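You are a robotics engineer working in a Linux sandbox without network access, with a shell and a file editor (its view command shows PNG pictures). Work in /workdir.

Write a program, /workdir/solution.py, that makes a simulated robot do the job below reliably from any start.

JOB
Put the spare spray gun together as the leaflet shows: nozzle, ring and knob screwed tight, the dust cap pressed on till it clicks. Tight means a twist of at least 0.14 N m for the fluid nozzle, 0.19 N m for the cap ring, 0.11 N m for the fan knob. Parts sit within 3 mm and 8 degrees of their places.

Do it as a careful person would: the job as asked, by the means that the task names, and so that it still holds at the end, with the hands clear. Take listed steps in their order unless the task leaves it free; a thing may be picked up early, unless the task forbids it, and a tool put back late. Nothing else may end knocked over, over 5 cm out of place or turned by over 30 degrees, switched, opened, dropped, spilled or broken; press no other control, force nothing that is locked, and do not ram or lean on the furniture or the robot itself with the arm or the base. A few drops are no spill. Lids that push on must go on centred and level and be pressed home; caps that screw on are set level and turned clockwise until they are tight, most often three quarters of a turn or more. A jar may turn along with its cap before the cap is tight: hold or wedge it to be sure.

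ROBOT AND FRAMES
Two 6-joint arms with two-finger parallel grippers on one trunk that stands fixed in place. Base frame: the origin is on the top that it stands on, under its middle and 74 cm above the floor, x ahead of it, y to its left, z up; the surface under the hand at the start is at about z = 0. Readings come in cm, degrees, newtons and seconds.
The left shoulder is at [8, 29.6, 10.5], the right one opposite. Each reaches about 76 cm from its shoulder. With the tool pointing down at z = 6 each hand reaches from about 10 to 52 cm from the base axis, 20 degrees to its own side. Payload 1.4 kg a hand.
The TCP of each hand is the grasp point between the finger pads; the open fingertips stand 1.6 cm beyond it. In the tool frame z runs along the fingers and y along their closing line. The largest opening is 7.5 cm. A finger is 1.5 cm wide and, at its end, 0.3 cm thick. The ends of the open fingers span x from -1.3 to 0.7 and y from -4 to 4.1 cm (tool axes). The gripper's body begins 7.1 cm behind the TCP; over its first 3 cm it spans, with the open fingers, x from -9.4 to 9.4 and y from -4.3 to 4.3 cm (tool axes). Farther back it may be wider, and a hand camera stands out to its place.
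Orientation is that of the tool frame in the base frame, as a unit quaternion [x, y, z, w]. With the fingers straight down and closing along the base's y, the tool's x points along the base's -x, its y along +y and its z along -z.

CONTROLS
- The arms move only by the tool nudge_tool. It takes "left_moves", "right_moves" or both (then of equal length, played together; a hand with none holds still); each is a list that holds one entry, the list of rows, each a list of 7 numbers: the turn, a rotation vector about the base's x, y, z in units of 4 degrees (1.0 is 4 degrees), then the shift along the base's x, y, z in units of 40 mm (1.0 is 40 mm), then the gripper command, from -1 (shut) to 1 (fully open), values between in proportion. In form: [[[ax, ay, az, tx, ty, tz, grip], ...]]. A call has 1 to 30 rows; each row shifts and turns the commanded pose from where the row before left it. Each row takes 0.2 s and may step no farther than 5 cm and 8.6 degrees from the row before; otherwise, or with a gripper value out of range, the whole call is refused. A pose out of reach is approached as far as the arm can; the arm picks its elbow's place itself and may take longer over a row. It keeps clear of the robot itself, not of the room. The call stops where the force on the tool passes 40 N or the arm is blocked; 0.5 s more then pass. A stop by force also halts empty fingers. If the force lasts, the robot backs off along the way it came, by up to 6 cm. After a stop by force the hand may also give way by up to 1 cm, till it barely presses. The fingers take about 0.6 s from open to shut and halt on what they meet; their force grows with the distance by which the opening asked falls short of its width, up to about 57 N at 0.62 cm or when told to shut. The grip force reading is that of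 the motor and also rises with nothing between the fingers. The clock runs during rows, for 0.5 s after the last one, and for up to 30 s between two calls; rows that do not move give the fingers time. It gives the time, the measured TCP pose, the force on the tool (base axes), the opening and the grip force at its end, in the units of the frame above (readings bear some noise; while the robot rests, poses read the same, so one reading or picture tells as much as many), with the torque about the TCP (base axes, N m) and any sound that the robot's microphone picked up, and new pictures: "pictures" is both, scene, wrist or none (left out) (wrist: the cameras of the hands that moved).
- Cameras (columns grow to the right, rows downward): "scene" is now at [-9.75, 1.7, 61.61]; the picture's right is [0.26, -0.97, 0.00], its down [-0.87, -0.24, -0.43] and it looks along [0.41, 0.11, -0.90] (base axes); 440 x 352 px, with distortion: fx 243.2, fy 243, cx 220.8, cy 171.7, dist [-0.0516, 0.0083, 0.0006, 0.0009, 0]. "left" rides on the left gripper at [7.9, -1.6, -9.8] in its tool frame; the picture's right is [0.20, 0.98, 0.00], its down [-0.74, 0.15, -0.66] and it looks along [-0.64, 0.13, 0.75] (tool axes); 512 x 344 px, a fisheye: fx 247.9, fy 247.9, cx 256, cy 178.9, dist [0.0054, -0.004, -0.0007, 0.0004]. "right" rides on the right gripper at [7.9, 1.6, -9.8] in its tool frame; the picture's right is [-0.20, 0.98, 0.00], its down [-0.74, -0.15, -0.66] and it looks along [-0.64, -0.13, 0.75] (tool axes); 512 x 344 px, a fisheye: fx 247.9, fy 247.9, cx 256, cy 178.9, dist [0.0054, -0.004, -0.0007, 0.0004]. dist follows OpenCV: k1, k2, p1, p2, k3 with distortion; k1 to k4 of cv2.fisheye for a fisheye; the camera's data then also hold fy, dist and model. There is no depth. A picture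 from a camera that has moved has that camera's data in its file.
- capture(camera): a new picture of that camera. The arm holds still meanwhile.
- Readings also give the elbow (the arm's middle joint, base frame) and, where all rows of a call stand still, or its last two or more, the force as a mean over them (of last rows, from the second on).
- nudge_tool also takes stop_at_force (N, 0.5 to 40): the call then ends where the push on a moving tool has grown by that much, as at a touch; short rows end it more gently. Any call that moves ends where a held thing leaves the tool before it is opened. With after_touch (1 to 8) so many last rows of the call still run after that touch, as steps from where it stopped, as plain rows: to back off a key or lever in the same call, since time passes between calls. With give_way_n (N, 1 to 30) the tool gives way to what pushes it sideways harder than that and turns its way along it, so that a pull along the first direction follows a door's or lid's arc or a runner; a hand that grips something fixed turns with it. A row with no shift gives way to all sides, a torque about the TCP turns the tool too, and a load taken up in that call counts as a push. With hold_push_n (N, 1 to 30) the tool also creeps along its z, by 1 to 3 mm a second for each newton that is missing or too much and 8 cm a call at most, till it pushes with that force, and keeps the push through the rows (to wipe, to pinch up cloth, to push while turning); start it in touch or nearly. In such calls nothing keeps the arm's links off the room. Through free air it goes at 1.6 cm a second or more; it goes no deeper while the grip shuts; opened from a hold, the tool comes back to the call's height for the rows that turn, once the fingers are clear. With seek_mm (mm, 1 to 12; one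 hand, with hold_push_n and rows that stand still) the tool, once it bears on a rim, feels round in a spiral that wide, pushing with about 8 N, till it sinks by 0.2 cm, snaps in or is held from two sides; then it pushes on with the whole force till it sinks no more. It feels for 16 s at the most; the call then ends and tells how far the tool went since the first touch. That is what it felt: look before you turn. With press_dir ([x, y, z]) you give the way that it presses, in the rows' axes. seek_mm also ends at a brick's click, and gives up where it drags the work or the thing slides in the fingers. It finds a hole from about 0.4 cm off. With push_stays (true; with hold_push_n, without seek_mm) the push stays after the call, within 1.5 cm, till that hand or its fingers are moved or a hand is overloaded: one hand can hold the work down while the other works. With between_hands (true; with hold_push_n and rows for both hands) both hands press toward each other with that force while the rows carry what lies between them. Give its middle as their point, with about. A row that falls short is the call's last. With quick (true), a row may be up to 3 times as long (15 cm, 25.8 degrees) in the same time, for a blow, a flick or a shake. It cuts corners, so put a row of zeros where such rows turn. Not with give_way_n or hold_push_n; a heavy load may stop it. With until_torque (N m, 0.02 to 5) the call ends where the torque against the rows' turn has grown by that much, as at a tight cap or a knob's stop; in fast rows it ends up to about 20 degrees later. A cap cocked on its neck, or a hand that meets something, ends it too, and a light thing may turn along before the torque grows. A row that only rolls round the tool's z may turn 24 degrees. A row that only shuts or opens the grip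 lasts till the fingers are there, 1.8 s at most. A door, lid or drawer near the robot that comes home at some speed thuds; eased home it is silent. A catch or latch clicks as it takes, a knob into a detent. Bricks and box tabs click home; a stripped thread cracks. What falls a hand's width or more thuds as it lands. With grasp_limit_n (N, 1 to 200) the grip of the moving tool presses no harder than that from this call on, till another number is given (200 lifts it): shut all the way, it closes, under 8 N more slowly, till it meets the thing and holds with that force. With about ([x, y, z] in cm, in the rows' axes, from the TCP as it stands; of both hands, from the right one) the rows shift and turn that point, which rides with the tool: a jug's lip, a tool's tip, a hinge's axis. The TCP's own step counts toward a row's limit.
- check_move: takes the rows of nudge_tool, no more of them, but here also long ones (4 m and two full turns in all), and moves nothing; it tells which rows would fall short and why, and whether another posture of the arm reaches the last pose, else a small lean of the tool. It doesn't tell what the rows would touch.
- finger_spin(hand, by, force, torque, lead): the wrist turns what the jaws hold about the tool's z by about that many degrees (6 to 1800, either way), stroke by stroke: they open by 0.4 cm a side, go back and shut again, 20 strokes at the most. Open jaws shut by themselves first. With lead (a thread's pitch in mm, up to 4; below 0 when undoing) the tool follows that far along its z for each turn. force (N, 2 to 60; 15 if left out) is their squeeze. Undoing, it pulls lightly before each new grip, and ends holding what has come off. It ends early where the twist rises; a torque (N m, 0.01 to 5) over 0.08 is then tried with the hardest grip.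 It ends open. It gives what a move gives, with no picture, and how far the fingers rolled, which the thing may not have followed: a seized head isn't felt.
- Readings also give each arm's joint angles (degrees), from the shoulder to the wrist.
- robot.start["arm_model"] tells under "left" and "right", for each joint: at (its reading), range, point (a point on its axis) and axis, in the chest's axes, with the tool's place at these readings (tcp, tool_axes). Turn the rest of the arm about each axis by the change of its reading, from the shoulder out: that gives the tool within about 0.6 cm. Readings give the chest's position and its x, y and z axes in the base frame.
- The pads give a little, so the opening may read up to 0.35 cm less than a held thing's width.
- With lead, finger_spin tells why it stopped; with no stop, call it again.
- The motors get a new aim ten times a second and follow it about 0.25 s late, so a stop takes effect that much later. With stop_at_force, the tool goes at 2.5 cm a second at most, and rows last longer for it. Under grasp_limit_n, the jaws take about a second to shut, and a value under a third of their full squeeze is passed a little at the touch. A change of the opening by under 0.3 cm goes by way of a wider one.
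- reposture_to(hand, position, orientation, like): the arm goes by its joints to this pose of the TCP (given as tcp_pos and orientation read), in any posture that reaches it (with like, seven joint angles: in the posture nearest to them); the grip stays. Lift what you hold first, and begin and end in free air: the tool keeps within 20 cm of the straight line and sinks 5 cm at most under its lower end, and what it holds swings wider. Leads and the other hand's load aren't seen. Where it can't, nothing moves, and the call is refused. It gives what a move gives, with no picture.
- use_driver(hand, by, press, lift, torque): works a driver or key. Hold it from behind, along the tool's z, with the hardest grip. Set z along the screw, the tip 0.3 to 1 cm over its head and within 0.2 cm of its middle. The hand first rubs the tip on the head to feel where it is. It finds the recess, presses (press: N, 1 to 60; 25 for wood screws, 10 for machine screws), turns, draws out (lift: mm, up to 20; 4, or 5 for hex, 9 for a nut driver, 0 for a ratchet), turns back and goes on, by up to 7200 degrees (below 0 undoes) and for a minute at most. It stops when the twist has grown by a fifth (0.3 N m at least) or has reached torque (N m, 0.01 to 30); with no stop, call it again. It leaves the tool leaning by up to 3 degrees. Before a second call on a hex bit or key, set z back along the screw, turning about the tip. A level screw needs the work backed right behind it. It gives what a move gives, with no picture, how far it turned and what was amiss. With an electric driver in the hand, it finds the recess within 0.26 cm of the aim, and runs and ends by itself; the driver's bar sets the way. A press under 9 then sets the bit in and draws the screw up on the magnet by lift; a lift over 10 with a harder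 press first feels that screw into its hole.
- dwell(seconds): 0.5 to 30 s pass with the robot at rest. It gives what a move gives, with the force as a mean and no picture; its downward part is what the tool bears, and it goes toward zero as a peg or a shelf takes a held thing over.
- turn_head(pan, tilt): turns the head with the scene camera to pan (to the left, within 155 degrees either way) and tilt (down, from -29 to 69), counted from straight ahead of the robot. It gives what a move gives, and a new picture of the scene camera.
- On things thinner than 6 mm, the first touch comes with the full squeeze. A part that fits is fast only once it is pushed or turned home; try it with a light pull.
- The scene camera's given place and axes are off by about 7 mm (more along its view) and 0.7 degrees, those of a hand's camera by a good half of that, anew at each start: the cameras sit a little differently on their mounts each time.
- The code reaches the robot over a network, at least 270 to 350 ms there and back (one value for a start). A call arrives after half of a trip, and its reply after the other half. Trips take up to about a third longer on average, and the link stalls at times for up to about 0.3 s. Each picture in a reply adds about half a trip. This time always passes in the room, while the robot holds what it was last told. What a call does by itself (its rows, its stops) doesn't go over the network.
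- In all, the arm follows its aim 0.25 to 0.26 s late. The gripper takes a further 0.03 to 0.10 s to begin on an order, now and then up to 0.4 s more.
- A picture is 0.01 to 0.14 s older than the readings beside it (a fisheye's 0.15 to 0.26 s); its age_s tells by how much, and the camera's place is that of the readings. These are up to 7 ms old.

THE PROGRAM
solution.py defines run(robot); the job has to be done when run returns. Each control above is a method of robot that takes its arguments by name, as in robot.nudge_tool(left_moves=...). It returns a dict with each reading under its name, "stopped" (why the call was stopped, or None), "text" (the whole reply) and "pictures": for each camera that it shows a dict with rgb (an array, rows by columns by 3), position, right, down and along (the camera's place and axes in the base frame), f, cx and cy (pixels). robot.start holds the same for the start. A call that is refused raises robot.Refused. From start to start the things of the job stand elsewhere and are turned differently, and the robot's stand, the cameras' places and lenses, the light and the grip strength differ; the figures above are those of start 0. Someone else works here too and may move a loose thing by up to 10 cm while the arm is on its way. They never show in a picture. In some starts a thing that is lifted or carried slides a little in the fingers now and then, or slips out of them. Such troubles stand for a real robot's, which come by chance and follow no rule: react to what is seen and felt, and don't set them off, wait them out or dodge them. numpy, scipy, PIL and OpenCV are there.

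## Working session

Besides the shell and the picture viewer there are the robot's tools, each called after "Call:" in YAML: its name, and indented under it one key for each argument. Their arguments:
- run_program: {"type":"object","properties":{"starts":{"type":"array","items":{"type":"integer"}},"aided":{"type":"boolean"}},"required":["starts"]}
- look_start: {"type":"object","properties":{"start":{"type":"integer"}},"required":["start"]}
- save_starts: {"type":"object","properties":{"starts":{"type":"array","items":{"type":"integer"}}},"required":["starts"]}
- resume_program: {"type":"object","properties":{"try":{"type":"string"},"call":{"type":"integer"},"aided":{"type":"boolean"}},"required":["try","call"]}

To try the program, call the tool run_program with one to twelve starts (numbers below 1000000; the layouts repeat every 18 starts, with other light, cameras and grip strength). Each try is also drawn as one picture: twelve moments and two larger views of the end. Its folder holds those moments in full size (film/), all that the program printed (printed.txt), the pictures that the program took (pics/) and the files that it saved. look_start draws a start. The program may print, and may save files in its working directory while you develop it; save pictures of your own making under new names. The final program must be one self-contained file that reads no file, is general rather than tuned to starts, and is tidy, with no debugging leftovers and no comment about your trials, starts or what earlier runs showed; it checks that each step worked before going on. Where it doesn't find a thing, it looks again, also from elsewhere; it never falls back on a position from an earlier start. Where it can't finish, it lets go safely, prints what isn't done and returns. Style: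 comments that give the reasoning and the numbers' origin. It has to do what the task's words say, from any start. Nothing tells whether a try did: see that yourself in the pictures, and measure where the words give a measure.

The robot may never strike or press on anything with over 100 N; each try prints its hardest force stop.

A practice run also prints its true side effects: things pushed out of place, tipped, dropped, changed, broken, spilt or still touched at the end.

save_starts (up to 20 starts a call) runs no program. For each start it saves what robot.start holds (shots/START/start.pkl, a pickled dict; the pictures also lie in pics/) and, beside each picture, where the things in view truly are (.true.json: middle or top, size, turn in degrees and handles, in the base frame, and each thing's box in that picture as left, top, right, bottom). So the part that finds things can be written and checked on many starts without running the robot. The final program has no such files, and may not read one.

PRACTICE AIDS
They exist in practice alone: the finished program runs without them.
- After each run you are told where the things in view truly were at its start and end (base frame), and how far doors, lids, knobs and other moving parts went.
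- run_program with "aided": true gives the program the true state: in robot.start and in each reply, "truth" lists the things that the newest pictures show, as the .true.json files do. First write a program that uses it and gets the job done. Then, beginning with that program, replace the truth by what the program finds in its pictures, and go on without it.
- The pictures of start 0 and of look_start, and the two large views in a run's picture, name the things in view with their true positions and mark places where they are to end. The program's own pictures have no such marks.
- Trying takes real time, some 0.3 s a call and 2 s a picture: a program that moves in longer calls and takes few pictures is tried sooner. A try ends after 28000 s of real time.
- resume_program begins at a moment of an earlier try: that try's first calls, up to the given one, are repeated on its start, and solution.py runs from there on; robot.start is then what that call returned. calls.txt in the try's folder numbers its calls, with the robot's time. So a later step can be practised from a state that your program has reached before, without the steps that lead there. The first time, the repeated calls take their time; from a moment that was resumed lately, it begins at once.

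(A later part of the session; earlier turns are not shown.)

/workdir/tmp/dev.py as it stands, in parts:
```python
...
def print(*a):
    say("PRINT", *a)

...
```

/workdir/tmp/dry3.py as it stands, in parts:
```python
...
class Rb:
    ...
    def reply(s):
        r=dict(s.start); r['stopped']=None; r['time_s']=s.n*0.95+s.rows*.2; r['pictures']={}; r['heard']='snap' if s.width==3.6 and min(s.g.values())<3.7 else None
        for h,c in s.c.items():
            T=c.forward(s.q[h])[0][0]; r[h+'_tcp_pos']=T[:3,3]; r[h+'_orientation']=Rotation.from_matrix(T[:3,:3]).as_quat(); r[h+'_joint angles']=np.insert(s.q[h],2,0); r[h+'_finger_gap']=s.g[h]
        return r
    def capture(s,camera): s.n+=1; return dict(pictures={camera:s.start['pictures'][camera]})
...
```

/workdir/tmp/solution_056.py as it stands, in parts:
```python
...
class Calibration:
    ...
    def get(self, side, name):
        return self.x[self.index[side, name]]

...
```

```bash
cd /workdir && sed -n 1521,1990p solution.py
```

```text
        return mask > 0

    def find_fixtures(self, picture):
        """Finds the leaflet and the gun in a picture of the scene camera; the calibration begins anew from them.

        Right fits score over 0.55 and 0.85, wrong ones up to 0.4 and 0.75."""
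        hidden = self.robot_mask(picture, picture.T, self.arms)
        likeness, leaflet = find_leaflet(picture, picture.T, hidden)
        support, gun = find_gun(picture, picture.T, hidden | covered(picture, inv(picture.T) @ leaflet, [LEAFLET]))
        if likeness < 0.5 or support < 0.78:
            raise Setback(f"the {'leaflet' if likeness < 0.5 else 'gun'} was not found")
        self.leaflet_from_gun = shifted(leaflet, -gun[:3, 3])
        self.calibration.begin(gun)
        self.note_gun()

    def scenery(self, arm, *without):
        """What may hide something from this hand's camera, as (pieces, pose in the camera's frame)."""
        view = inv(arm.camera)
        things = {"hand": (fingers(round(arm.gap, 1)), inv(arm.mount)), "gun": (GUN, view @ self.gun)}
        things.update({part: (part.pieces, view @ T) for part, T in self.places.items()})
        things.update({part: (part.pieces, view @ self.gun @ T) for part, T in self.fitted.items()})
        if arm.part:
            things[arm.part] = arm.part.pieces, inv(arm.mount) @ arm.held
        return [thing for name, thing in things.items() if name not in without]

    def fixtures(self, view):
        return [(GUN, view @ self.gun), ([LEAFLET], view @ self.leaflet), (STAND, view)]

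    def view(self, picture, arm=None):
        """A picture of the scene camera, or of this arm's, with all masked that is known to be no loose part."""
        camera = arm.camera if arm else picture.T
        view = inv(camera)
        scenery = self.fixtures(view) + [(part.pieces, view @ self.gun @ T) for part, T in self.fitted.items()]
        scenery += [(fingers(round(arm.gap, 1)), inv(arm.mount))] if arm else []
        hidden = self.robot_mask(picture, camera, [arm.other] if arm else self.arms)
        for pieces, T in scenery:
            hidden |= covered(picture, T, pieces, 3 if arm else 2)
        return View(picture, camera, scenery, hidden)

    def spots_for(self, part, spots):
        """Which spots are taken neither by a fixture nor by another part that was seen well."""
        taken = [other.name for other in self.places if other is not part and self.sure[other] > 0.7]
        skip = [name for name in self.room.things if name not in (*FIXTURES, *taken)]
        return self.room.distance(spots * (1, 1, 0), ["table", *skip]) > 0.5

    def sight_fingers(self, arm, picture):
        """The blades' outline tells how the camera sits on the hand."""
        pieces, prior, pivot = fingers(round(arm.gap, 1)), inv(arm.mount), arm.mount[:3, 3]
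        dark = np.clip((90 - picture.rgb.mean(-1)) / 30, 0, 1)
        start = slide_to_edges(picture, pieces, prior, reach=20, likeness={"finger": dark})
        fit = Fit(picture, pieces, inv(arm.nominal_mount), np.full(6, 0.5), pivot=pivot, start=start, reach=8)
        noise = 2 * fit.cov + np.diag(vec(0.04, 0.04, 0.04, 0.15, 0.15, 0.15) ** 2)
        return fit.support > 0.75 and self.calibration.update(lambda: difference(inv(arm.mount), fit.T, pivot), noise)

    def sight_gun(self, arm, picture, reach=6):
        """Fits the gun in a hand's picture, within reach (px) or else somewhat farther, and corrects the calibration.

        The finished parts count as pieces of it: from over its top, they may be all that shows."""
        def expected():
            return inv(arm.camera) @ self.gun

        gun = GUN + [solid.placed(self.fitted[part]) for part in self.done for solid in part.solids]
        others = self.scenery(arm, "gun", *self.done)
        for reach in (reach, 2 * reach + 6)[:1 + (reach < 20)]:
            start = expected()
            if reach > 8:
                start = slide_to_edges(picture, gun, start, others, reach, {"brass": gun_colours(picture)["brass"]})
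                start = Fit(picture, gun, expected(), (2, 2, 2, 4, 4, 4), others, GUN_PIVOT, start, reach=9).T
            spread = vec(2, 2, 2, 4, 4, 4) if reach > 8 else vec(0.4, 0.4, 0.4, 1.2, 1.2, 1.2)
            fit = Fit(picture, gun, expected(), spread, others, GUN_PIVOT, start, reach=5)
            noise = fit.cov + np.diag(vec(0.01, 0.01, 0.01, 0.08, 0.08, 0.08) ** 2)
            if fit.support > 0.7 and fit.count > 80 and self.calibration.update(
                    lambda: difference(expected(), fit.T, GUN_PIVOT), noise):
                self.note_gun()
                return True
        return False

    def survey(self, view, weight=1.0):
        """Notes every loose part that a view shows better than it was seen, or clearly elsewhere."""
        for part in PARTS:
            if part in self.fitted:
                continue
            score, T = view.find(part, self.levels[part], partial(self.spots_for, part), self.leans[part])
            if score < (0.55 if part is NOZZLE else 0.3):
                continue
            # Where it was missed, only a clear sight counts.
            if score * weight < 0.75 and any(flat_distance(T[:3, 3], spot) < 2.5 for spot in self.missed_at[part]):
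                continue
            elsewhere = part in self.places and flat_distance(T[:3, 3], self.places[part][:3, 3]) > 3
            moved_there = elsewhere and score > 0.85 and part is not NOZZLE
            if part not in self.places or score * weight > self.sure[part] or moved_there:
                self.note(part, T, score * weight)

    def sight_part(self, view, part, radius):
        """Fits a loose part from close by, within a radius (cm) of where it was seen last. Gives (score, pose)."""
        T = self.places[part]
        middle, lying = apply(T, part.middle), lies(T)
        level = min(self.levels[part], key=lambda z: abs(z - part.lowest(T)))
        spins = [0] if lying else range(0, part.period or 1, 30)
        expected = part.resting(T[:3, :3], vec(*middle[:2], level))
        best = view.match(part, expected, spins, min(radius, 1.3) / part.radius, True)
        if radius > 1 and best[0] < (0.5 if lying else 0.8):
            near = view.find(part, self.levels[part], lambda spots: flat_distance(spots, middle) < radius,
                             self.leans[part])
            best = max(best, near, key=lambda found: found[0])
        score, seen = best
        if score and lying and flat_distance(apply(seen, part.middle), middle) < 1.5:
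            # The hand faces a lying part end on, which tells least about its direction.
            seen = shifted(T, apply(seen, part.middle) - middle)
        if score and part.two_faced and seen[:3, 2] @ T[:3, 2] < -0.5:
            seen = part.turned_over(seen)
        return score, seen

    def sight_load(self, arm, picture):
        """Fits the part in the fingers. They fix it along their closing line, but let it slide and swivel."""
        part, closing, others = arm.part, arm.held[1, :3], self.scenery(arm, arm.part)
        axes = np.array([np.cross(closing, Z), closing, Z]).T
        spread = turned_spread(axes, (0.4, 0.05, 0.3, 0.5, 3, 8 if part is AIR_CAP else 0.5))
        known = inv(arm.mount) @ arm.held

        def fitted_from(change):
            return Fit(picture, part.pieces, moved(known, change, part.middle), spread, others, part.middle, reach=5)

        fit = fitted_from(np.zeros(6))
        changes = [np.r_[0, 0, 0, Z * spin] for spin in (-60, -30, 30, 60, 90) if part is AIR_CAP]
        if fit.support < 0.85:
            # It can slide down till it hangs by its top.
            up = (arm.tool @ arm.held)[2, :3]
            shifts = [up * z for z in np.arange(0.4, -part.height + 0.3, -0.35)]
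            shifts += [np.cross(closing, up) * ahead for ahead in (-0.4, 0.4)]
            changes += [np.r_[shift, closing * swivel] for shift in shifts for swivel in (0, -14, 14)]
        other = max(map(fitted_from, changes), key=lambda fit: fit.evidence, default=fit)
        if other.evidence > fit.evidence + 0.05 * fit.count:
            fit = other
        if fit.support < 0.6:
            return False
        # Its distance comes from its size in the picture, to about 1 mm; while it stays put, the looks are averaged.
        change = difference(known, fit.T, part.middle)
        stayed = np.linalg.norm(change[:3]) < 0.25 and np.linalg.norm(change[3:]) < 4
        arm.held = arm.mount @ moved(known, change * (0.5 if stayed else 1), part.middle)
        return True

    def sight_fitted(self, arm, picture, part):
        """The pose of a part that was put on the gun, in the gun's frame; None if it does not show there."""
        view, others = inv(arm.camera) @ self.gun, self.scenery(arm, part)
        yaw, yaw_spread = bearing(self.fitted[part][:, 0]), 8 if part.period else 0.1

        def best(starts, spread):
            return max((Fit(picture, part.pieces, view @ T, spread, others, part.middle, reach=3) for T in starts),
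                       key=lambda fit: fit.evidence)

        fit = best([part.upright(z, yaw) for z in np.arange(part.seat, part.mouth + 0.3, 0.3)],
                   (0.04, 0.04, 0.3, 1.5, 1.5, yaw_spread))
        if fit.support < 0.95:
            # It may hang cocked on a rim. That has more freedom to fit anything, so it has to fit clearly better.
            level = part.upright((part.rest + part.mouth) / 2, yaw)
            cocked = best([level @ pose(R=turn(lean)) for lean in circle(20, 0, 6)],
                          (0.3, 0.3, 0.3, 10, 10, 2 * yaw_spread))
            if cocked.evidence > fit.evidence + 0.09 * fit.count and lean_of(inv(view) @ cocked.T) > 9:
                fit = cocked
        return inv(view) @ fit.T if fit.support > 0.65 else None

    def sight_horns(self, arm, picture):
        """The air cap turns at a touch, even under the ring, so its bearing is kept up to date while it shows."""
        if AIR_CAP in self.done and DUST_CAP not in self.fitted:
            view, T = inv(arm.camera) @ self.gun, self.fitted[AIR_CAP]
            fit = Fit(picture, AIR_CAP.pieces, view @ T, (0.04, 0.04, 0.05, 0.5, 0.5, 3), self.scenery(arm, AIR_CAP),
                      AIR_CAP.middle, reach=3)
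            if fit.support > 0.7:
                self.set_fitted(AIR_CAP, AIR_CAP.upright(T[2, 3], bearing((inv(view) @ fit.T)[:, 0])))

    # -- looking round

    def folded(self, arm):
        return np.abs(arm.q - FOLDED).max() < 5

    def fold(self, arm):
        if not self.folded(arm):
            arm.travel(FOLDED)

    def head_picture(self, pan=None):
        for arm in self.arms:
            self.fold(arm)
        reply = self.robot.capture(camera="scene") if pan is None else self.robot.turn_head(pan=pan, tilt=62)
        return Picture(reply["pictures"]["scene"])

    def look_round(self, pan=None):
        """Finds the gun, the leaflet and what parts the head sees, and has the nearer hand's camera bear that out.

        Without a pan the first picture serves, so that the arms know what to keep clear of when they fold."""
        picture = Picture(self.robot.start["pictures"]["scene"]) if pan is None else self.head_picture(pan)
        self.find_fixtures(picture)
        self.survey(self.view(picture), 0.5)
        if pan is None:
            self.survey(self.view(self.head_picture()), 0.5)
        self.use(min(self.arms, key=lambda arm: flat_distance(arm.chain.base, self.gun[:3, 3])))

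    def face(self, arm, spot, side, back, pitch):
        """Takes the hand so far back from a spot, turned by side from the way the arm reaches out, if it can.

        A spot that is far from this arm is faced from farther off, and more from the front."""
        out = bearing(spot - arm.chain.base)
        tries = [(out + side * share, back + more) for more in range(0, 30, 3) for share in (1, 0.7, 0.4)]
        postures, room = arm.solve(np.array([pose(spot - turn(Z * heading) @ X * distance, hand_axes(heading, pitch))
                                             for heading, distance in tries]))
        good = (room > 3) & (arm.clearance(postures) > 3)
        if good.any():
            arm.travel(postures[good][0], margin=3)
        return good.any()

    def use(self, arm):
        """Makes an arm the working one. The first time, it looks at the gun and round it from five sides."""
        self.fold(arm.other)
        if arm.calibrated:
            return
        seen, arm.opening = 0, OPEN
        for height, *stance in ((22, 0, 11, 28), (19, 50, 9, 22), (11, 20, 16, 30), (19, -50, 9, 22),
                                (22, -15, 6, 35), (22, 30, 12, 30), (13, -30, 14, 30)):
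            if seen == 5 or not self.face(arm, apply(self.gun, height * Z), *stance):
                continue
            picture = arm.picture()
            if seen < 3:
                self.sight_fingers(arm, picture)
            seen += self.sight_gun(arm, picture, (36, 16, 10)[min(seen, 2)])
            if seen > 1:
                self.survey(self.view(picture, arm), 0.9)
        if seen < 3:
            raise Setback(f"the {arm.side} hand's camera did not find the gun")
        arm.calibrated = True

    def look_at_gun(self, arm):
        picture = arm.picture()
        self.sight_gun(arm, picture)
        self.sight_horns(arm, picture)
        return picture

    def lookouts(self, arm, poses, spots):
        """Postures for those of the poses that an arm can take, and how well (0 to 1) each shows each spot."""
        postures, room = arm.solve(np.array(poses))
        postures = postures[(room > 3) & (arm.clearance(postures, gap=OPEN) > 3)]
        lens, shows = Picture(self.robot.start["pictures"][arm.side]), []
        for camera in arm.tools(postures) @ arm.mount:
            view = inv(camera)
            seen = apply(view, spots)
            screens = [(fingers(OPEN), inv(arm.mount)), *self.fixtures(view)]
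            distance = np.linalg.norm(seen, axis=1)
            in_sight = lens.inside(lens.project(seen), 25) & (first_hit(screens, unit(seen))[0] > distance)
            shows.append(in_sight * ramp(distance, 48, 22))
        return postures, np.reshape(shows, (-1, len(spots)))

    def search(self, part):
        """Looks for a part, each time from where most shows of the spots that are still likely."""
        spots = grid((8, 59, 2.5), (-50, 51, 2.5), (1, 2))
        # Others move a thing by up to 10 cm, and most things that fall come to rest as near.
        likely = 0.02 + sum(np.exp(-(flat_distance(spots, spot) / 12) ** 4) for spot in self.missed_at[part])
        likely = likely * self.spots_for(part, spots)
        options = [(arm, *option) for arm in self.arms for option in zip(*self.lookouts(arm, vantages(arm), spots))]
        for look in range(14):
            if look == 2:
                self.survey(self.view(self.head_picture()), 0.5)
            if look == 5:
                # It may have fallen over, or have been taken for another part.
                self.doubt(part)
                self.sure, self.missed_at[part] = dict.fromkeys(self.sure, 0.5), []
            if part in self.places:
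                return
            # The other arm is brought out only for a much better view.
            gains = [shows @ likely * (0.6 if self.folded(arm) else 1) for arm, _, shows in options]
            arm, posture, shows = options.pop(int(np.argmax(gains)))
            self.use(arm)
            arm.opening = OPEN
            arm.travel(posture)
            self.survey(self.view(arm.picture(), arm), 0.9)
            likely = likely * (1 - 0.75 * shows)
        if part not in self.places:
            raise Setback(f"the {part.name} was not found")

    def examine(self, part):
        """Sees how a part lies that may have fallen. From one side it can pass for standing, so it takes three."""
        spot = apply(self.places[part], part.middle)
        poses = [on_table(*spot[:2], heading) @ pose((-back, 0, height), hand_axes(0, pitch))
                 for heading in range(0, 360, 20)
                 for back, height, pitch in ((-3, 8, -15), (0, 8, 15), (5, 9, 35), (9, 14, 25))]
        arm, postures, shows = max(((arm, *self.lookouts(arm, poses + vantages(arm), spot[None])) for arm in self.arms),
                                   key=lambda option: option[2].sum() * (0.4 if self.folded(option[0]) else 1))
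        self.use(arm)
        eyes = (arm.tools(postures) @ arm.mount)[:, :3, 3] - spot
        gains, views = shows[:, 0] / np.linalg.norm(eyes, axis=1) * CHANCE.uniform(0.85, 1, len(eyes)), []
        while len(views) < 3 and gains.any():
            best = gains.argmax()
            gains *= ramp(np.linalg.norm(unit(eyes) - unit(eyes[best]), axis=1), 0.2, 0.9)
            arm.opening = OPEN
            arm.travel(postures[best])
            views.append(self.view(arm.picture(), arm))
        score, T = likeliest_lie(part, views, self.levels[part], self.leans[part], spot)
        if score < 0.3:
            self.miss(part, spot)
            raise Setback(f"the {part.name} is not where it seemed to lie")
        self.note(part, T, score)
        self.trust(part)


# ---------------------------------------------------------------- choosing grips

# The wrist cannot point straight down as high up as the gun's top, so the hand leans forward by a pitch.
# It closes on a part's sides, and keeps that pitch, and so the part upright, until it lets go.
PITCHES = np.arange(-40, 51, 5)
SWINGS = np.arange(-140, 141, 5)     # headings, counted from the way the arm reaches out
SLACK = 2.3                         # how much wider than a part the fingers open
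TIP_CORNERS = vec((0.4, 0, 1.6), (0.7, 0, 1.3), (-0.62, 0, 1.6))
AT_GUN, AT_TABLE = ("gun", "stack"), ("table", "board")     # what the fingertips may touch there
# What a grip is worth, against 1 for the best, that only serves to put a part down again: better placed or stood up,
# just turned round, or held anyhow.
DETOUR, TURN_ROUND, SLANTING = 1e-3, 1e-5, 1e-8


def grip_on(part, T, heading, pitch):
    """The tool's pose for a part that lies so: the vertical through its waist runs up the middle of the blades."""
    R, waist = hand_axes(0, pitch), apply(T, Z * part.waist)
    tips = waist[2] - (part.waist - part.tip if lean_of(T) < 45 else 0.7)
    ahead = R[0] @ (0.009 * pitch - 0.08, 0, 1.3)
    return pose((*waist[:2], max(tips, 0.05)), turn(Z * heading)) @ pose((-ahead, 0, -(TIP_CORNERS @ R[2]).min()), R)


def squared_up(part, T, heading):
    """The nearest heading at which the fingers close across a lying part, or on two flats of the nozzle."""
    if lies(T):
        return heading - wrap(heading - bearing(T[:, 2]), 180)
    return heading - wrap(heading + 90 - bearing(T[:, 0]), 60) if part is NOZZLE else heading


def room_round(arm, part, postures, touching=(), skip=()):
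    """The clearance (cm) of a hand that is open round a part."""
    return arm.clearance(postures, [part.name, "berth", *skip], part.width + SLACK, touching)


def ease(arm, part, poses, rise, touching):
    """How well (over 0: feasible, up to 1) an arm can take these poses round a part, and go straight up from them."""
    flat = poses.reshape(-1, 4, 4)
    result = np.ones(len(flat))
    for lift in (0, rise):
        good = np.flatnonzero(result > 0)
        if len(good):
            postures, room = arm.solve(pose(lift * Z) @ flat[good])
            margins = [(room - 1.5) / 6, (room_round(arm, part, postures, touching) - 0.3) / 2,
                       (arm.chain.reach_left(postures) - 2) / 7]
            if touching is not AT_GUN:
                # Away from the gun's top the hand is placed to some 5 mm only; a tight spot is the last resort.
                clear = room_round(arm, part, postures, skip=[*AT_TABLE, "stand"])
                margins.append(np.maximum((clear - 0.9) / 2, DETOUR * (clear - 0.3) / 2))
            result[good] = np.min([result[good], *margins], 0)
    return np.maximum(result, 0).reshape(poses.shape[:-2])


def in_view(arm, part, poses):
    """Tells (from 0.1 to 1) how freely the hand's camera sees what is between the fingertips at these poses."""
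    line = np.linspace(Z, arm.mount[:3, 3], 10)[3:]
    points = np.einsum("...ij,bj->...bi", poses[..., :3, :3], line) + poses[..., None, :3, 3]
    return 0.1 + 0.9 * ramp(arm.room.distance(points, [part.name, "berth", "table"]).min(-1), 0.2, 1.5)


def spun_round(poses, spot, headings):
    """Poses for the heading 0, turned about the vertical through a spot to each of the headings."""
    return np.array([about(spot, Z * heading) for heading in headings]) @ np.array(poses)[:, None]


def widest(headings, eases):
    """The widest range of feasible headings, clockwise from above."""
    edges = np.flatnonzero(np.diff(np.r_[0, eases > 0.05, 0])).reshape(-1, 2)
    if not len(edges):
        return 0.0, 0.0
    first, end = max(edges, key=np.diff)
    return headings[end - 1], headings[first]


# Among equals, the hand that faces the way the arm reaches out leaves most room for corrections.
FACING = 1 - 0.3 * (SWINGS / 140) ** 2
# A pitch of about 22 degrees gives the best pictures and leaves the wrist room.
LEANING = np.exp(-((PITCHES - 22) / 35) ** 2)


class Grips:
    """The ease, by pitch and heading, with which an arm can grip a part that lies so."""

    def __init__(self, arm, part, T, rise, touching):
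        spot = apply(T, Z * part.waist)
        self.headings = bearing(spot - arm.chain.base) + SWINGS
        poses = spun_round([grip_on(part, T, 0, pitch) for pitch in PITCHES], spot, self.headings)
        self.ease = ease(arm, part, poses, rise, touching) * FACING * CHANCE.uniform(0.93, 1, poses.shape[:2])
        if touching is AT_GUN:
            self.ease[PITCHES < 5] = 0
        self.strokes = np.array([widest(self.headings, row) for row in self.ease])
        self.spans = self.strokes[:, 0] - self.strokes[:, 1]
        self.ease *= in_view(arm, part, poses)


def best_pick(arm, part, T, at_gun, gun_y):
    """The best (value, heading, pitch) for taking up a loose part. With over DETOUR it can go straight on the gun."""
    grips = Grips(arm, part, T, 4, AT_TABLE)
    if part.lowest(T) < BOARD_TOP / 2:
        # The board's place is known only roughly, so a fingertip that seems to meet it is not ruled out.
        grips.ease = 0.1 * grips.ease + 0.9 * Grips(arm, part, T, 4, ["table"]).ease
    headings = squared_up(part, T, grips.headings)
    square = np.abs(headings - grips.headings) <= 2.5
    if lean_of(T) < 45:
        onward = np.tile(at_gun.ease.max(1)[:, None], len(headings))
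        if part is AIR_CAP:
            # The heading at the gun has to bring the horns along its y.
            fits = np.abs(wrap(at_gun.headings - headings[:, None] + bearing(T[:, 0]) - gun_y, 180)) <= 2.5
            onward = (at_gun.ease[:, None] * fits).max(2)
        if part.turns:
            onward *= np.minimum(0.3 + at_gun.spans / 150, 1)[:, None]
        onward = np.maximum(onward, DETOUR) * LEANING[:, None]
    elif lies(T):
        # Turning the hand from one end of its pitches to the other stands a lying part up.
        top_ahead = np.cos(np.radians(headings - bearing(T[:, 2]))) > 0
        needed = PITCHES[:, None] + np.where(top_ahead, 1, -1) * lean_of(T)
        onward = np.maximum(DETOUR * ramp(np.abs(needed - 2.5), 62, 42), TURN_ROUND * LEANING[:, None])
    else:
        onward = DETOUR * ramp(np.abs(PITCHES - 2.5), 15, 42)[:, None]
    # A slanting grip on a lying part is unsure, but may get it out of a corner.
    value = grips.ease * np.where(square, onward, SLANTING * lies(T))
    row, column = np.unravel_index(value.argmax(), value.shape)
    return value[row, column], np.where(square, headings, grips.headings)[column], PITCHES[row]


# ---------------------------------------------------------------- the job

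# The joints' friction adds up to this much (N m) to the twist that is read while a part turns freely.
IDLE_TWIST = 0.14
FULL_SQUEEZE = 200      # a limit this high is none


class Job(Cell):

    def on_gun(self, part, held, z, heading, aside=np.zeros(3)):
        """The tool's pose that brings a part, held so, upright to a height over its place."""
        yaw = heading + 90 - bearing(held[1, :3])
        if part is AIR_CAP:
            yaw -= wrap(yaw - bearing(self.gun[:, 1]), 180)
        return pose(apply(self.gun, part.axis + aside + z * Z), turn(Z * yaw)) @ inv(held)

    def gun_grips(self, part, T, rise):
        return {arm: Grips(arm, part, self.gun @ T, rise, AT_GUN) for arm in self.arms}

    def ways_to_gun(self, part):
        return self.gun_grips(part, part.upright(part.rest), part.clear - part.rest + 0.8)

    # -- getting a part into the hand

    def plan_pick(self, part, T, at_gun):
        """The best (value, arm, heading, pitch); bringing out the other arm has to be worth it."""
        picks = [(arm, *best_pick(arm, part, T, at_gun[arm], bearing(self.gun[:, 1]))) for arm in self.arms]
        return max(((value * (0.8 if self.folded(arm) else 1), arm, *grip) for arm, value, *grip in picks),
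                   key=lambda pick: pick[0])

    def fetch(self, part):
        """Ends with the part in a hand that can put it on the gun; on the way it may be put down and taken anew."""
        for _ in range(6):
            arm = next((arm for arm in self.arms if arm.part), None) or self.pick_up(part)
            if arm.part is part and arm.setbacks < 2 and self.ways_on(arm)[1].any():
                return arm
            self.put_down(arm)
        raise Setback(f"no grip was found that gets the {part.name} to the gun")

    def pick_up(self, part, or_neighbour=True):
        """Finds a loose part and takes it up; or, where another one bars the fingers, that one. Gives the arm."""
        if part not in self.places:
            self.search(part)
        if part in self.doubted:
```

```bash
cd /workdir && sed -n 1991,2250p solution.py
```

```text
            self.examine(part)
        spot = self.places[part][:3, 3]
        value, arm, heading, pitch = self.plan_pick(part, self.places[part], self.ways_to_gun(part))
        if not value:
            for other, T in list(self.places.items()):
                between_them = flat_distance(T[:3, 3], spot) - other.radius - part.radius
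                if or_neighbour and other is not part and between_them < 2.5:
                    return self.pick_up(other, False)
            if apply(inv(self.leaflet), spot)[1] > -20:
                # Within 10 cm of the leaflet's foot: that is placed to 2 cm only, and would at worst be nudged as far.
                self.leeway = min(self.leeway + 0.7, 2.1)
                self.note_gun()
            for arm in self.arms:
                if flat_distance(spot, arm.chain.base) < 12:
                    # The robot keeps clear of itself anyway, and check_move shows that its rods are 2 cm too thick.
                    arm.leeway = min(arm.leeway + 0.7, 2.1)
            self.miss(part, spot)
            raise Setback(f"the {part.name} seems to lie where no hand can grip it")
        calibrated = arm.calibrated
        self.use(arm)
        if not calibrated:
            return self.pick_up(part, or_neighbour)
        self.take(arm, part, heading, pitch)
        return arm

    def take(self, arm, part, heading, pitch):
        """Comes down round a loose part, looking at it three times on the way, grips it and lifts it."""
        def grip(lift=0.0):
            T = self.places[part]
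            return shifted(grip_on(part, T, heading if lies(T) else squared_up(part, T, heading), pitch), lift * Z)

        arm.opening = min(OPEN, part.width + SLACK)
        arm.go(grip(5.5))
        view, planned = self.view(arm.picture(), arm), self.places[part]
        score, T = self.sight_part(view, part, 4)
        shift = flat_distance(apply(T, part.middle), apply(planned, part.middle)) if score else np.inf
        # Right where it was expected a weaker sight will do: it may stand before the leaflet, which is masked out.
        if score < (0.3 if shift < 1 and part is not NOZZLE else 0.55):
            self.miss(part, planned[:3, 3])
            self.survey(view, 0.9)
            raise Setback(f"the {part.name} is not where it was seen")
        self.note(part, T, score)
        if shift > 2 or angle_between(T[:3, 2], planned[:3, 2]) > 25:
            raise Setback(f"the {part.name} lies otherwise than it seemed")
        for lift in (2.8, 0):
            if room_round(arm, part, arm.postures([grip(4), grip(2), grip()], arm.q), AT_TABLE).min() < 0.1:
                raise Setback(f"there is less room round the {part.name} than it seemed")
            arm.glide(grip(lift))
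            view = self.view(arm.picture(), arm)
            score, T = self.sight_part(view, part, 0.6)
            if score < 0.15 and lift:
                raise Setback(f"the {part.name} went out of sight")
            # Between the fingers less of it shows, so a fit that jumps is more likely wrong than the one before.
            before = apply(self.places[part], part.middle)
            if score > 0.55 and flat_distance(apply(T, part.middle), before) < 0.3 + lift / 4:
                self.note(part, T, score)
        arm.settle(grip(), (0.1, 0.1, 0.06), 3)
        self.doubt(part)        # a grip that fails may tip it over
        self.shut(arm, part, part.squeeze, lean_of(self.places[part]) > 45)
        # The fingers have pulled it into their middle, and turned the nozzle's flats or a lying part to face them.
        T, across = self.places[part], unit(arm.tool[:3, 1] * (1, 1, 0))
        waist, slant = apply(T, Z * part.waist), arm.heading - squared_up(part, T, arm.heading)
        T = about(waist, Z * slant * (abs(slant) < 40)) @ T
        T = shifted(T, across * (across @ (apply(arm.tool, arm.point) - waist)))
        arm.hold(part, T)
        self.forget(part)
        self.missed_at[part] = []
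        # The first centimetre goes slowly, as a washer has to come off its peg.
        arm.glide(shifted(arm.tool, 1.2 * Z), 0.4, free=False)
        arm.glide(shifted(arm.tool, 3.5 * Z), 1.5)
        self.check_load(arm)
        self.sight_load(arm, arm.picture())

    def shut(self, arm, part, squeeze, lying=False):
        """The pads give by up to 0.35 cm. A lying part may be met at its widest, from corner to corner."""
        def fits():
            return part.width - 0.4 < arm.gap < (np.hypot(2 * part.radius, part.height) if lying else part.width + 0.12)

        arm.set_fingers(0, grasp_limit_n=squeeze)
        if not fits():
            arm.play([arm.aim] * 3)
        if not fits():
            raise Setback(f"the fingers closed to {arm.gap:.1f} cm on the {part.name}")

    def check_load(self, arm):
        if arm.part and arm.gap < arm.part.width - 0.6:
            part, T, arm.part = arm.part, inv(self.gun) @ arm.tool @ arm.held, None
            if flat_distance(T[:3, 3], part.axis) < 1.5:
                # It may well have dropped onto its place.
                self.set_fitted(part, part.upright(part.mouth, bearing(T[:, 0])))
                self.let_go(arm, part)
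                self.inspect(arm, part)
            else:
                self.miss(part, apply(self.gun, T[:3, 3]), fallen=True)
            raise Setback(f"the {part.name} slipped out of the fingers")

    def put_down(self, arm):
        """Puts the load on a free spot from which it is better to take: upright if the hand can turn so far."""
        part, at_gun = arm.part, self.ways_to_gun(arm.part)
        spots = grid((12, 45, 4.0), (-36, 37, 4.0), (0, 1))
        space = self.room.distance(spots, ["table"])
        # Most grips are feasible some 24 cm from an arm's base, with 9 cm of space.
        suits = ramp(space, 3.5, 9) * np.exp(-((flat_distance(spots, arm.chain.base) - 24) / 16) ** 2)
        grips = [pose(R=hand_axes(0, pitch)) for pitch in range(-55, 66, 5)]
        grips = [shifted(T, -apply(T @ arm.held, part.middle)) for T in grips]
        grips = [shifted(T, -Z * min(part.lowest(T @ arm.held), apply(T, TIP_CORNERS)[:, 2].min())) for T in grips]
        leans = np.array([lean_of(T @ arm.held) for T in grips])
        # Let go with some lean, a part rocks onto its underside or its side; a flat one stays on its side less easily.
        on_side = ramp(leans, 60, 90) * ramp(leans, 90 + min(30, 14 * part.height), 90)
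        worth = ramp(leans, 20, 0) + 0.01 * on_side + 1e-6 * ramp(leans, 150, 180)
        best = 0, None, None
        for _ in range(6):
            spot = spots[suits.argmax()]
            suits *= ramp(flat_distance(spots, spot), 0, 14)
            headings = bearing(spot - arm.chain.base) + SWINGS[::2]
            poses = pose(spot) @ spun_round(grips, np.zeros(3), headings)
            values = np.zeros(poses.shape[:2])
            values[worth > 0] = ease(arm, part, poses[worth > 0], 4, ["table"]) * worth[worth > 0, None] * FACING[::2]
            if values.any():
                goal = poses[np.unravel_index(values.argmax(), values.shape)]
                T = goal @ arm.held
                axis = T[:3, 2] * ((1, 1, 0) if lies(T) else Z)
                T = part.resting(turn(swing(T[:3, 2], axis)) @ T[:3, :3], spot)
                value = (self.plan_pick(part, T, at_gun)[0] + SLANTING / 10) * values.max() ** 0.5
                best = max(best, (value, goal, T), key=lambda option: option[0])
        _, goal, T = best
        if goal is None:
            raise Setback(f"there is no spot to put the {part.name} down")
        arm.go(shifted(goal, 3.5 * Z))
        self.check_load(arm)
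        # It may have slid in the fingers, so it goes down by feel: till the hand trails by 0.9 cm, which makes 3 N.
        for z in (2.6, 1.8, 1.0, 0.3, -0.2):
            arm.glide(shifted(goal, z * Z), 0.25, free=False)
            if (arm.tool - goal)[2, 3] > z + 0.9:
                break
        arm.relax()
        arm.part = None
        self.note(part, T)
        if lean_of(goal @ arm.held) < 8:
            self.trust(part)
        arm.set_fingers(min(OPEN, part.width + SLACK))
        arm.glide(shifted(arm.tool, 4.5 * Z))

    # -- putting it on

    def ways_on(self, arm):
        """Headings, and the ease with which the hand can put its load on the gun at each."""
        part = arm.part
        headings = bearing(apply(self.gun, part.axis) - arm.chain.base) + SWINGS
        poses = np.array([self.on_gun(part, arm.held, part.rest, heading) for heading in headings])
        # The fingers of a hand that stood a part up, or that leans over backward, do not hold it as the gun needs.
        tips = apply(inv(arm.held), TIP_CORNERS)[:, 2].min()
        fit_to_use = abs(tips - part.tip) < 0.5 and arm.held[0, 2] < 0
        eases = ease(arm, part, poses, part.clear - part.rest + 0.8, AT_GUN)
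        return headings, eases * in_view(arm, part, poses) * FACING * fit_to_use

    def aim_at_gun(self, arm):
        """One picture shows both the gun and the load, so the errors of arm and camera drop out."""
        self.check_load(arm)
        self.sight_load(arm, self.look_at_gun(arm))
        if arm.part is DUST_CAP and abs(self.horns_askew()) > 3.5:
            raise Setback("the air cap has turned")

    def put_on(self, arm):
        """Brings the load to its place and leaves it there. Where it catches, it is lifted and aimed anew."""
        part = arm.part
        headings, eases = self.ways_on(arm)

        def over(z, aside=np.zeros(3)):
            return self.on_gun(part, arm.held, z, headings[eases.argmax()], aside)

        arm.go(over(part.clear + 2))
        for attempts_left in range(5)[::-1]:
            self.sounds.clear()
            # A dust cap that rubs on the air cap rolls it round, unseen; so that is left to the last attempt.
            if self.approach(arm, over) and self.lower(arm, over, may_rub=part is not DUST_CAP or not attempts_left):
                break
            arm.glide(over(part.clear + 2), 0.6)
        else:
            raise Setback(f"the {part.name} does not go on")
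        self.check_load(arm)
        arm.part = None
        self.set_fitted(part, part.upright(part.rest, bearing((inv(self.gun) @ arm.tool @ arm.held)[:, 0])))
        self.let_go(arm, part)
        self.inspect(arm, part)

    def load_offset(self, arm):
        """The middle of the load's underside, in the gun's axes, from the foot of its place's axis."""
        return (inv(self.gun) @ arm.tool @ arm.held)[:3, 3] - arm.part.axis

    def approach(self, arm, over):
        """Aims the load from three heights, the last just over the mouth. Tells whether it got there freely."""
        part = arm.part
        self.aim_at_gun(arm)
        for z in sorted({part.clear + 0.4, part.mouth + 0.4}, reverse=True):
            arm.glide(over(z), 0.6, free=z > part.clear)
            self.aim_at_gun(arm)
            if z < part.clear and self.load_offset(arm)[2] > part.clear - 0.1:
                return False
            arm.settle(over(z))
        return True

    def lower(self, arm, over, may_rub):
        """Sinks the load, and tells whether it got under the last rim; over(z, aside) gives the tool's poses.

        It is led at most 0.8 cm lower than it is, which makes 3 N. Where it catches and may rub, it is led to and fro
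        in a widening star (circles would roll the air cap round); friction keeps it some 0.4 cm behind."""
        part, spoke, now = arm.part, 0.0, self.load_offset(arm)
        while spoke < 1:
            before, z = now[2], max(now[2] - 0.8, part.rest - 0.4)
            if spoke:
                # The soft wrist lets a part that bears on a rim slide ahead, so the star is shifted against that.
                ends = circle(spoke, 0, 6)[:3] @ turn(Z * CHANCE.uniform(0, 180))
                poses = [over(z, share * end - now * (1, 1, 0))
                         for end in ends for share in (0.5, 1, 1, 0.3, -0.4, -1, -1, -0.4, 0)]
            else:
                poses = [over(min(before, z + up)) for up in (0.6, 0.4, 0.2, 0)]
            arm.follow(arm.postures(poses, arm.q), free=False)
            now = self.load_offset(arm)
            sank = now[2] < before - 0.25
            # A part that goes on reads up to 0.3 cm off the axis; one that reads twice that is sliding down beside it.
            if np.hypot(*now[:2]) > 0.6:
                return False
            # The wider the star that found nothing deeper, the likelier this is the bottom, and misjudged.
            if now[2] < part.past + spoke / 4 and (z < part.rest - 0.3 or not sank):
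                return True
            if not (sank or may_rub):
                return False
            spoke = 0.0 if sank else max(spoke + 0.15, 0.3)
        raise Setback(f"the {part.name} caught {now[2] - part.rest:.1f} cm over its place")

    def let_go(self, arm, part):
        """Opens the fingers and rises over the part."""
        arm.relax()
        arm.set_fingers(2 * part.radius + 1.2)
        top = max(self.fitted[part][2, 3] + part.height, part.clear)
        arm.glide(shifted(arm.tool, Z * max(0, top + 1.2 - apply(arm.tool, TIP_CORNERS)[:, 2].min())))

    def inspect(self, arm, part):
        """Sees how a part sits that lies loose on the gun; bad news are checked from two more sides."""
        spot, seen = apply(self.gun, part.axis + (part.clear + 5) * Z), False
        for side in (None, 45, -45):
            if side is None or self.face(arm, spot, side, 2, 22):
                T = self.sight_fitted(arm, self.look_at_gun(arm), part)
                if T is not None:
                    self.set_fitted(part, T)
                    if self.sits(part):
                        return self.set_fitted(part, part.upright(T[2, 3], bearing(T[:, 0])))
                    seen = True
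        if not seen:
            self.set_fitted(part, None)
            self.miss(part, spot, fallen=True)
        raise Setback(f"the {part.name} does not sit as it should" if seen else f"the {part.name} is not on the gun")

    def sits(self, part):
        return self.fitted[part][2, 3] < part.past and lean_of(self.fitted[part]) < 6

    def regrip(self, part):
        """Grips a part on the gun where the hand can turn farthest. Gives arm, grip and range of headings."""
        options = [(min(span, 130) * leaning ** 0.5 * (0.8 if self.folded(arm) else 1), arm, pitch, stroke)
```

```bash
cd /workdir && sed -n 2251,2483p solution.py
```

```text
                   for arm, grips in self.gun_grips(part, self.fitted[part], 3).items()
                   for pitch, leaning, span, stroke in zip(PITCHES, LEANING, grips.spans, grips.strokes)]
        value, arm, pitch, (first, last) = max(options, key=lambda option: option[0])
        if not value:
            raise Setback(f"no hand reaches the {part.name} on the gun")
        if not arm.calibrated:
            self.use(arm)
            return self.regrip(part)
        self.use(arm)
        first, last = first - 3, last + 3
        heading = self.first_heading(part, first) if part.turns and self.sits(part) else (first + last) / 2

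        def grip(lift=0.0):
            T = self.gun @ self.fitted[part]
            return shifted(grip_on(part, T, squared_up(part, T, heading), pitch), lift * Z)

        arm.opening = 2 * part.radius + 1.2
        arm.go(grip(max(part.height, part.clear - part.seat) - part.tip + 1.2))
        self.look_at_gun(arm)
        arm.glide(grip())
        self.look_at_gun(arm)
        arm.settle(grip(), (0.07, 0.07, 0.07), 3)
        self.shut_on_gun(arm, part, part.squeeze)
        return arm, inv(grip()) @ self.gun @ self.fitted[part], (first, last)

    def shut_on_gun(self, arm, part, squeeze):
        """Where the fingers do not find the part, the camera has to tell what has become of it."""
        try:
            self.shut(arm, part, squeeze)
        except Setback:
            self.let_go(arm, part)
            self.inspect(arm, part)
            raise

    def first_heading(self, part, limit):
        heading = squared_up(part, self.gun @ self.fitted[part], limit)
        return heading - 60 * (heading > limit + 7)

    def take_off(self, part):
        """Lifts a part that does not sit well off the gun, to put it on anew."""
        arm, held, _ = self.regrip(part)
        self.lift_off(arm, part, held)

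    def lift_off(self, arm, part, held):
        arm.hold(part, arm.tool @ held)
        self.set_fitted(part, None)
        self.doubt(part)
        self.withdraw(arm)

    def horns_askew(self):
        """The leaflet has the air cap's horns in line with the FAN arm, at 90 degrees.

        The dust cap tends to roll it anticlockwise as it slides on, so the aim is one degree short of that."""
        return wrap(bearing(self.fitted[AIR_CAP][:, 0]) - 89, 180)

    def align_horns(self):
        """Turns the air cap to within 2 degrees; the rest of the 8 is for what the later parts drag it round."""
        for _ in range(3):
            if abs(self.horns_askew()) < 2:
                return
            self.empty_hands()
            arm, _, _ = self.regrip(AIR_CAP)
            T, angle = self.fitted[AIR_CAP], -np.clip(self.horns_askew(), -25, 25)
            arm.glide(about(self.gun[:3, 3], Z * angle) @ arm.tool, free=False)
            self.set_fitted(AIR_CAP, AIR_CAP.upright(T[2, 3], bearing(T[:, 0]) + angle))
            self.let_go(arm, AIR_CAP)
            self.look_at_gun(arm)
        if abs(self.horns_askew()) > 3.5:
            raise Setback("the air cap's horns stay askew")

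    # -- making it fast

    def twist(self, arm, part, held, first, last, **options):
        """Turns the gripped part clockwise from heading to heading. Tells whether that was stopped.

        The hand is led 0.4 cm too low, which puts some 1.5 N on the thread."""
        before, T = arm.heading, self.fitted[part]
        headings = np.linspace(first, last, int((first - last) / 6) + 2)[1:]
        poses = [self.on_gun(part, held, T[2, 3] - 0.4, heading) for heading in headings]
        stopped = arm.play(arm.aims_for(arm.postures(poses, arm.q)), **options)
        turned = wrap(before - arm.heading - 150) + 150
        z = max(part.seat, T[2, 3] - (part.rest - part.seat) * turned / (360 * part.turns))
        self.set_fitted(part, part.upright(z, bearing(T[:, 0]) - turned))
        return stopped

    def resistance(self, arm, part):
        """The twist (N m) about the part's axis with which it holds the hand back."""
        return (arm.moment + np.cross(arm.tool[:3, 3] - apply(self.gun, part.axis), arm.force) / 100)[2]

    def tighten(self, arm, part, held, first, last):
        """Turns on in small steps with the hardest grip. Tells whether the twist reached twice what is asked.

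        A single reading scatters by 0.1 N m, so the mean of two counts."""
        arm.set_fingers(0, grasp_limit_n=FULL_SQUEEZE)
        twists = [0.0]
        for goal in np.arange(first - 2.5, max(first - 50, last - 5), -2.5):
            self.twist(arm, part, held, goal + 2.5, goal)
            twists.append(self.resistance(arm, part))
            if np.mean(twists[-2:]) > 2 * part.tight + IDLE_TWIST:
                return True
        return False

    def screw(self, part):
        """Runs the part down stroke by stroke, with a grip that slips before it can do harm, and tightens it."""
        arm, held, (first, last) = self.regrip(part)
        turned, thread = 0.0, 360 * part.turns

        def heading():
            return (first + last) / 2 + wrap(arm.heading - (first + last) / 2)

        while turned < thread + 720:
            start, height = heading(), arm.tool[2, 3]
            stopped = self.twist(arm, part, held, start, last, until_torque=1.3 * part.tight)
            if arm.tool[2, 3] - height > part.clear - part.rest - 0.15:
                self.lift_off(arm, part, held)
                raise Setback(f"the {part.name} rose off the gun before its thread took")
            tight = ((stopped or self.resistance(arm, part) > part.tight + IDLE_TWIST)
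                     and self.tighten(arm, part, held, heading(), last))
            turned += max(start - heading(), 15)
            # Before the thread's end it may be the hand that has met something, unless a new stroke stops at once.
            if tight and (turned > thread - 45 or start - heading() < 30):
                break
            arm.opening = 2 * part.radius + 1.2
            back = self.first_heading(part, first)
            headings = np.linspace(heading(), back, int(abs(back - heading()) / 7.5) + 2)[1:]
            arm.follow(arm.postures([self.on_gun(part, held, self.fitted[part][2, 3], h) for h in headings], arm.q))
            self.shut_on_gun(arm, part, part.squeeze if turned < thread else FULL_SQUEEZE)
        self.let_go(arm, part)
        if tight and turned > thread - 45:
            self.look_at_gun(arm)
            return
        self.inspect(arm, part)
        if not tight and self.fitted[part][2, 3] > part.rest - 0.1:
            self.take_off(part)
        if not tight or self.fitted[part][2, 3] > part.seat + 0.15:
            raise Setback(f"the {part.name} is tight but not down" if tight else f"the {part.name} does not get tight")

    @property
    def clicked(self):
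        """The cap may click while it is only being set down; a pop means that it has come off again."""
        return bool(self.sounds) and self.sounds[-1] != "pop"

    def press(self, part):
        """Presses the part down a little harder each time, till after it has clicked; that takes some 11 N."""
        arm, _, _ = self.regrip(part)
        slack = arm.aim.copy()
        for force in (8, 14, 20, 26, 32):
            clicked_before = self.clicked
            arm.play([*np.linspace(arm.aim, slack + arm.give(-Z * force), 4)[1:]])
            if clicked_before and self.clicked and force > 11:
                break
        self.let_go(arm, part)
        if not self.clicked:
            self.inspect(arm, part)
            if self.fitted[part][2, 3] > (part.rest + part.seat) / 2:
                raise Setback(f"the {part.name} did not click")
        self.set_fitted(part, part.upright(part.seat))

    # -- the whole

    def withdraw(self, arm):
        """Rises straight out of whatever the hand is in, with its load if it has one."""
        if not arm.part and arm.opening == 0:
            arm.set_fingers(min(OPEN, arm.gap + SLACK))
        lifts = np.arange(0, 8.0, 0.5)
        postures, _ = arm.solve(np.array([shifted(arm.tool, lift * Z) for lift in lifts]), arm.q)
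        clear = arm.clearance(postures, ["berth"], 0.0) > 1
        if not clear[0]:
            arm.glide(shifted(arm.tool, Z * lifts[clear.argmax() if clear.any() else -1]), 0.6)

    def complete(self, part):
        if part in self.fitted and not self.sits(part):
            self.take_off(part)
        if part not in self.fitted:
            if part in (RING, DUST_CAP):
                self.align_horns()
            self.put_on(self.fetch(part))
        if part.turns:
            self.screw(part)
        elif part is DUST_CAP:
            self.press(part)
        self.done.append(part)
        self.leeway = self.arms[0].leeway = self.arms[1].leeway = 0.0

    def recover(self):
        for arm in self.arms:
            arm.setbacks += 1
            for step in () if self.folded(arm) else (self.feel_load, self.withdraw):
                self.attempt(step, arm)

    def feel_load(self, arm):
        """Rows that stand still give the fingers time to show whether they have lost their load."""
        arm.play([arm.aim] * 3)
        self.check_load(arm)

    def attempt(self, step, *arguments):
        try:
            step(*arguments)
            return True
        except (Setback, self.robot.Refused, np.linalg.LinAlgError) as reason:
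            print(reason)
            return False

    def persist(self, step, *arguments, tries):
        for _ in range(tries):
            if self.attempt(step, *arguments):
                return True
            self.recover()
        return False

    def empty_hands(self):
        for arm in self.arms:
            if arm.part:
                self.put_down(arm)

    def stand_clear(self):
        self.empty_hands()
        for arm in sorted(self.arms, key=self.folded):
            self.fold(arm)

    def work(self):
        if any(self.persist(self.look_round, pan, tries=1) for pan in (None, 0, 20, -20, 10, -10)):
            for part in PARTS:
                if not self.persist(self.complete, part, tries=16):
                    break
                print(f"the {part.name} is on")
        self.persist(self.stand_clear, tries=3)
        missing = [part.name for part in PARTS if part not in self.done]
        print("not done: " + ", ".join(missing) if missing else "the gun is put together")


def run(robot):
    Job(robot).work()
```

```bash
cd /workdir && cat tmp/sum.py && grep -n -i "truth" tmp/dev.py | head -20; for s in 184 185 186 189 192 193; do tail -3 runs/056_start$s/calls.txt | tr '\n' '|'; echo; done
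```

```text
import sys,glob,pickle,re,numpy as np
for d in sorted(glob.glob(f'/workdir/runs/{sys.argv[1]}_*')):
    T=open(d+'/dbg.txt').read().split('\n'); L=pickle.load(open(d+'/log.pkl','rb')); last={}
    for i,(n,kw,r) in enumerate(L['calls']):
        t=r.get('truth') or []; t=t['things'] if isinstance(t,dict) else t
        for x in t: last[x['name']]=(i+1,x)
    a=last['air cap']; gy=45 if int(d.split('start')[1])%18 in (3,10,17) else 0
    F=max(np.linalg.norm(r.get(s+'_ft_force',[0])) for _,_,r in L['calls'] for s in ('left','right'))
    M={}
    for l in T:
        m=re.search(r' M (-?[\d.]+)',l)
        if m: mm=float(m[1]); M['cur']=[*M.get('cur',[])[-1:],mm]
        m=re.search(r'screwed (\w+ \w+)',l)
        if m: M[m[1][-4:]]=round(np.mean(M.pop('cur',[0])),2)
    print(d.split('/')[-1],'horns',(a[1]['yaw']-gy)%180-90,'@',a[0],'snap@',[re.match(r'\[(\d+)',l)[1] for l in T if 'sounds' in l],'z',[last[p][1]['centre'][2] for p in ('air baffle','nozzle seal','fluid nozzle','air cap','cap ring','dust cap','fan knob')],'M',[float(v) for v in M.values()],f'F {F:.0f}','stars',sum('star' in l for l in T))
    for l in T:
        if ('PRINT' in l and ' is on' not in l and 'put together' not in l) or 'Traceback' in l or 'put down' in l or 'take off' in l or 'load False' in l or 'gun False' in l: print('     ',l[:130])
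30:def truth(name):
33:        t = rep.get("truth") or []
58:        say("search", part.name); super().search(part); say("  found", pstr(self.places[part], part), round(self.sure[part], 2), truth(part.name))
60:        say("examine", part.name); super().examine(part); say("  lies", pstr(self.places[part], part), round(self.sure[part], 2), truth(part.name))
65:        say(f"  look {s:.2f}", pstr(T, part), truth(part.name)); return s, T
73:        say("  load", ok, "change", difference(before, arm.held, arm.part.middle), self.off(arm, arm.part, arm.held) if arm.tool[2, 3] > 11 else arm.gap, truth(arm.part.name)); return ok
77:        say("  sits", part.name, pstr(T, part), truth(part.name)); return T
89:        if AIR_CAP in self.done and DUST_CAP not in self.fitted: say(f"  horns {self.horns_askew():.1f} gun y {bearing(self.gun[:, 1]):.0f}", truth("air cap"))
93:        finally: say("  screwed", part.name, pstr(self.fitted.get(part), part), truth(part.name))
109:        finally: say("  sounds", self.sounds, truth("air cap"))
432 1057.6 s nudge_tool|433 1058.0 s capture|434 1063.0 s nudge_tool|
437 1082.2 s nudge_tool|438 1082.5 s capture|439 1087.5 s nudge_tool|
447 1128.5 s nudge_tool|448 1128.9 s capture|449 1134.5 s nudge_tool|
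431 1040.5 s nudge_tool|432 1040.8 s capture|433 1045.4 s nudge_tool|
427 1082.7 s nudge_tool|428 1083.0 s capture|429 1088.4 s nudge_tool|
453 1114.0 s nudge_tool|454 1114.3 s capture|455 1119.1 s nudge_tool|
```

```bash
cd /workdir && cmp solution.py tmp/solution_056.py && cat > solution.py <<'EOF'
def run(robot):
    def show(tag, reply):
        t = reply.get("truth") or []
        t = t["things"] if isinstance(t, dict) else t
        found = {x["name"]: (x["centre"], x["yaw"]) for x in t
                 if x["name"] in ("air cap", "fluid nozzle", "nozzle seal", "air baffle")}
        print(tag, found)
        return "air cap" in found
    if show("start", robot.start):
        return
    for camera in ("left", "right", "scene"):
        if show(camera, robot.capture(camera=camera)):
            return
    for pan, tilt in ((0, 62), (30, 55), (-30, 55), (0, 40), (55, 60), (-55, 60)):
        if show((pan, tilt), robot.turn_head(pan=pan, tilt=tilt)):
            return
EOF
```

```text
(no output)
```

Call:
resume_program:
  try: "056_start184"
  call: 433
  aided: true

```text
start 184: the program ran to its end; ended at 1058 s after 0 calls; force stops 0; side effects: none; picture: runs/057_start184/film.png
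truly, at the start (base frame, cm): air baffle middle [32.2, 31.1, 2.2], turned -89.0 degrees; nozzle seal middle [32.2, 24.9, 2.0], turned -89.0 degrees; air cap middle [12.6, 0.4, 1.8], turned 71.0 degrees; fluid nozzle middle [40.9, 20.9, 1.1], turned 35.0 degrees; cap ring middle [25.8, -16.6, 1.4], turned 174.0 degrees; dust cap middle [40.9, 8.1, 1.7], turned -42.0 degrees; fan knob middle [40.4, -20.3, 1.1], turned -112.0 degrees; peg board middle [32.2, 28.1, 1.2], turned -89.0 degrees; leaflet middle [58.0, -6.8, 13.3], turned -84.0 degrees; sealed lacquer tin middle [70.5, -49.0, 3.9], turned -130.0 degrees; painted swatch middle [71.5, 56.0, 0.9], turned -65.0 degrees
truly, at the end (base frame, cm): air baffle middle [30.5, 4.1, 15.6], turned 155.0 degrees; nozzle seal middle [30.5, 4.0, 16.2], turned -127.0 degrees; fluid nozzle middle [30.5, 4.0, 17.5], turned 14.0 degrees; cap ring middle [30.5, 4.0, 15.4], turned -176.0 degrees; dust cap middle [30.5, 4.0, 18.6], turned 28.0 degrees; fan knob middle [30.5, -2.6, 13.1], turned -36.0 degrees; leaflet middle [58.0, -6.8, 13.3], turned -84.0 degrees; peg board middle [32.2, 28.1, 1.2], turned -89.0 degrees
start {'air baffle': ([30.5, 4.1, 15.6], 155.0), 'nozzle seal': ([30.5, 4.0, 16.2], -127.0), 'air cap': ([30.5, 4.0, 17.8], 87.0), 'fluid nozzle': ([30.5, 4.0, 17.5], 14.0)}
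```

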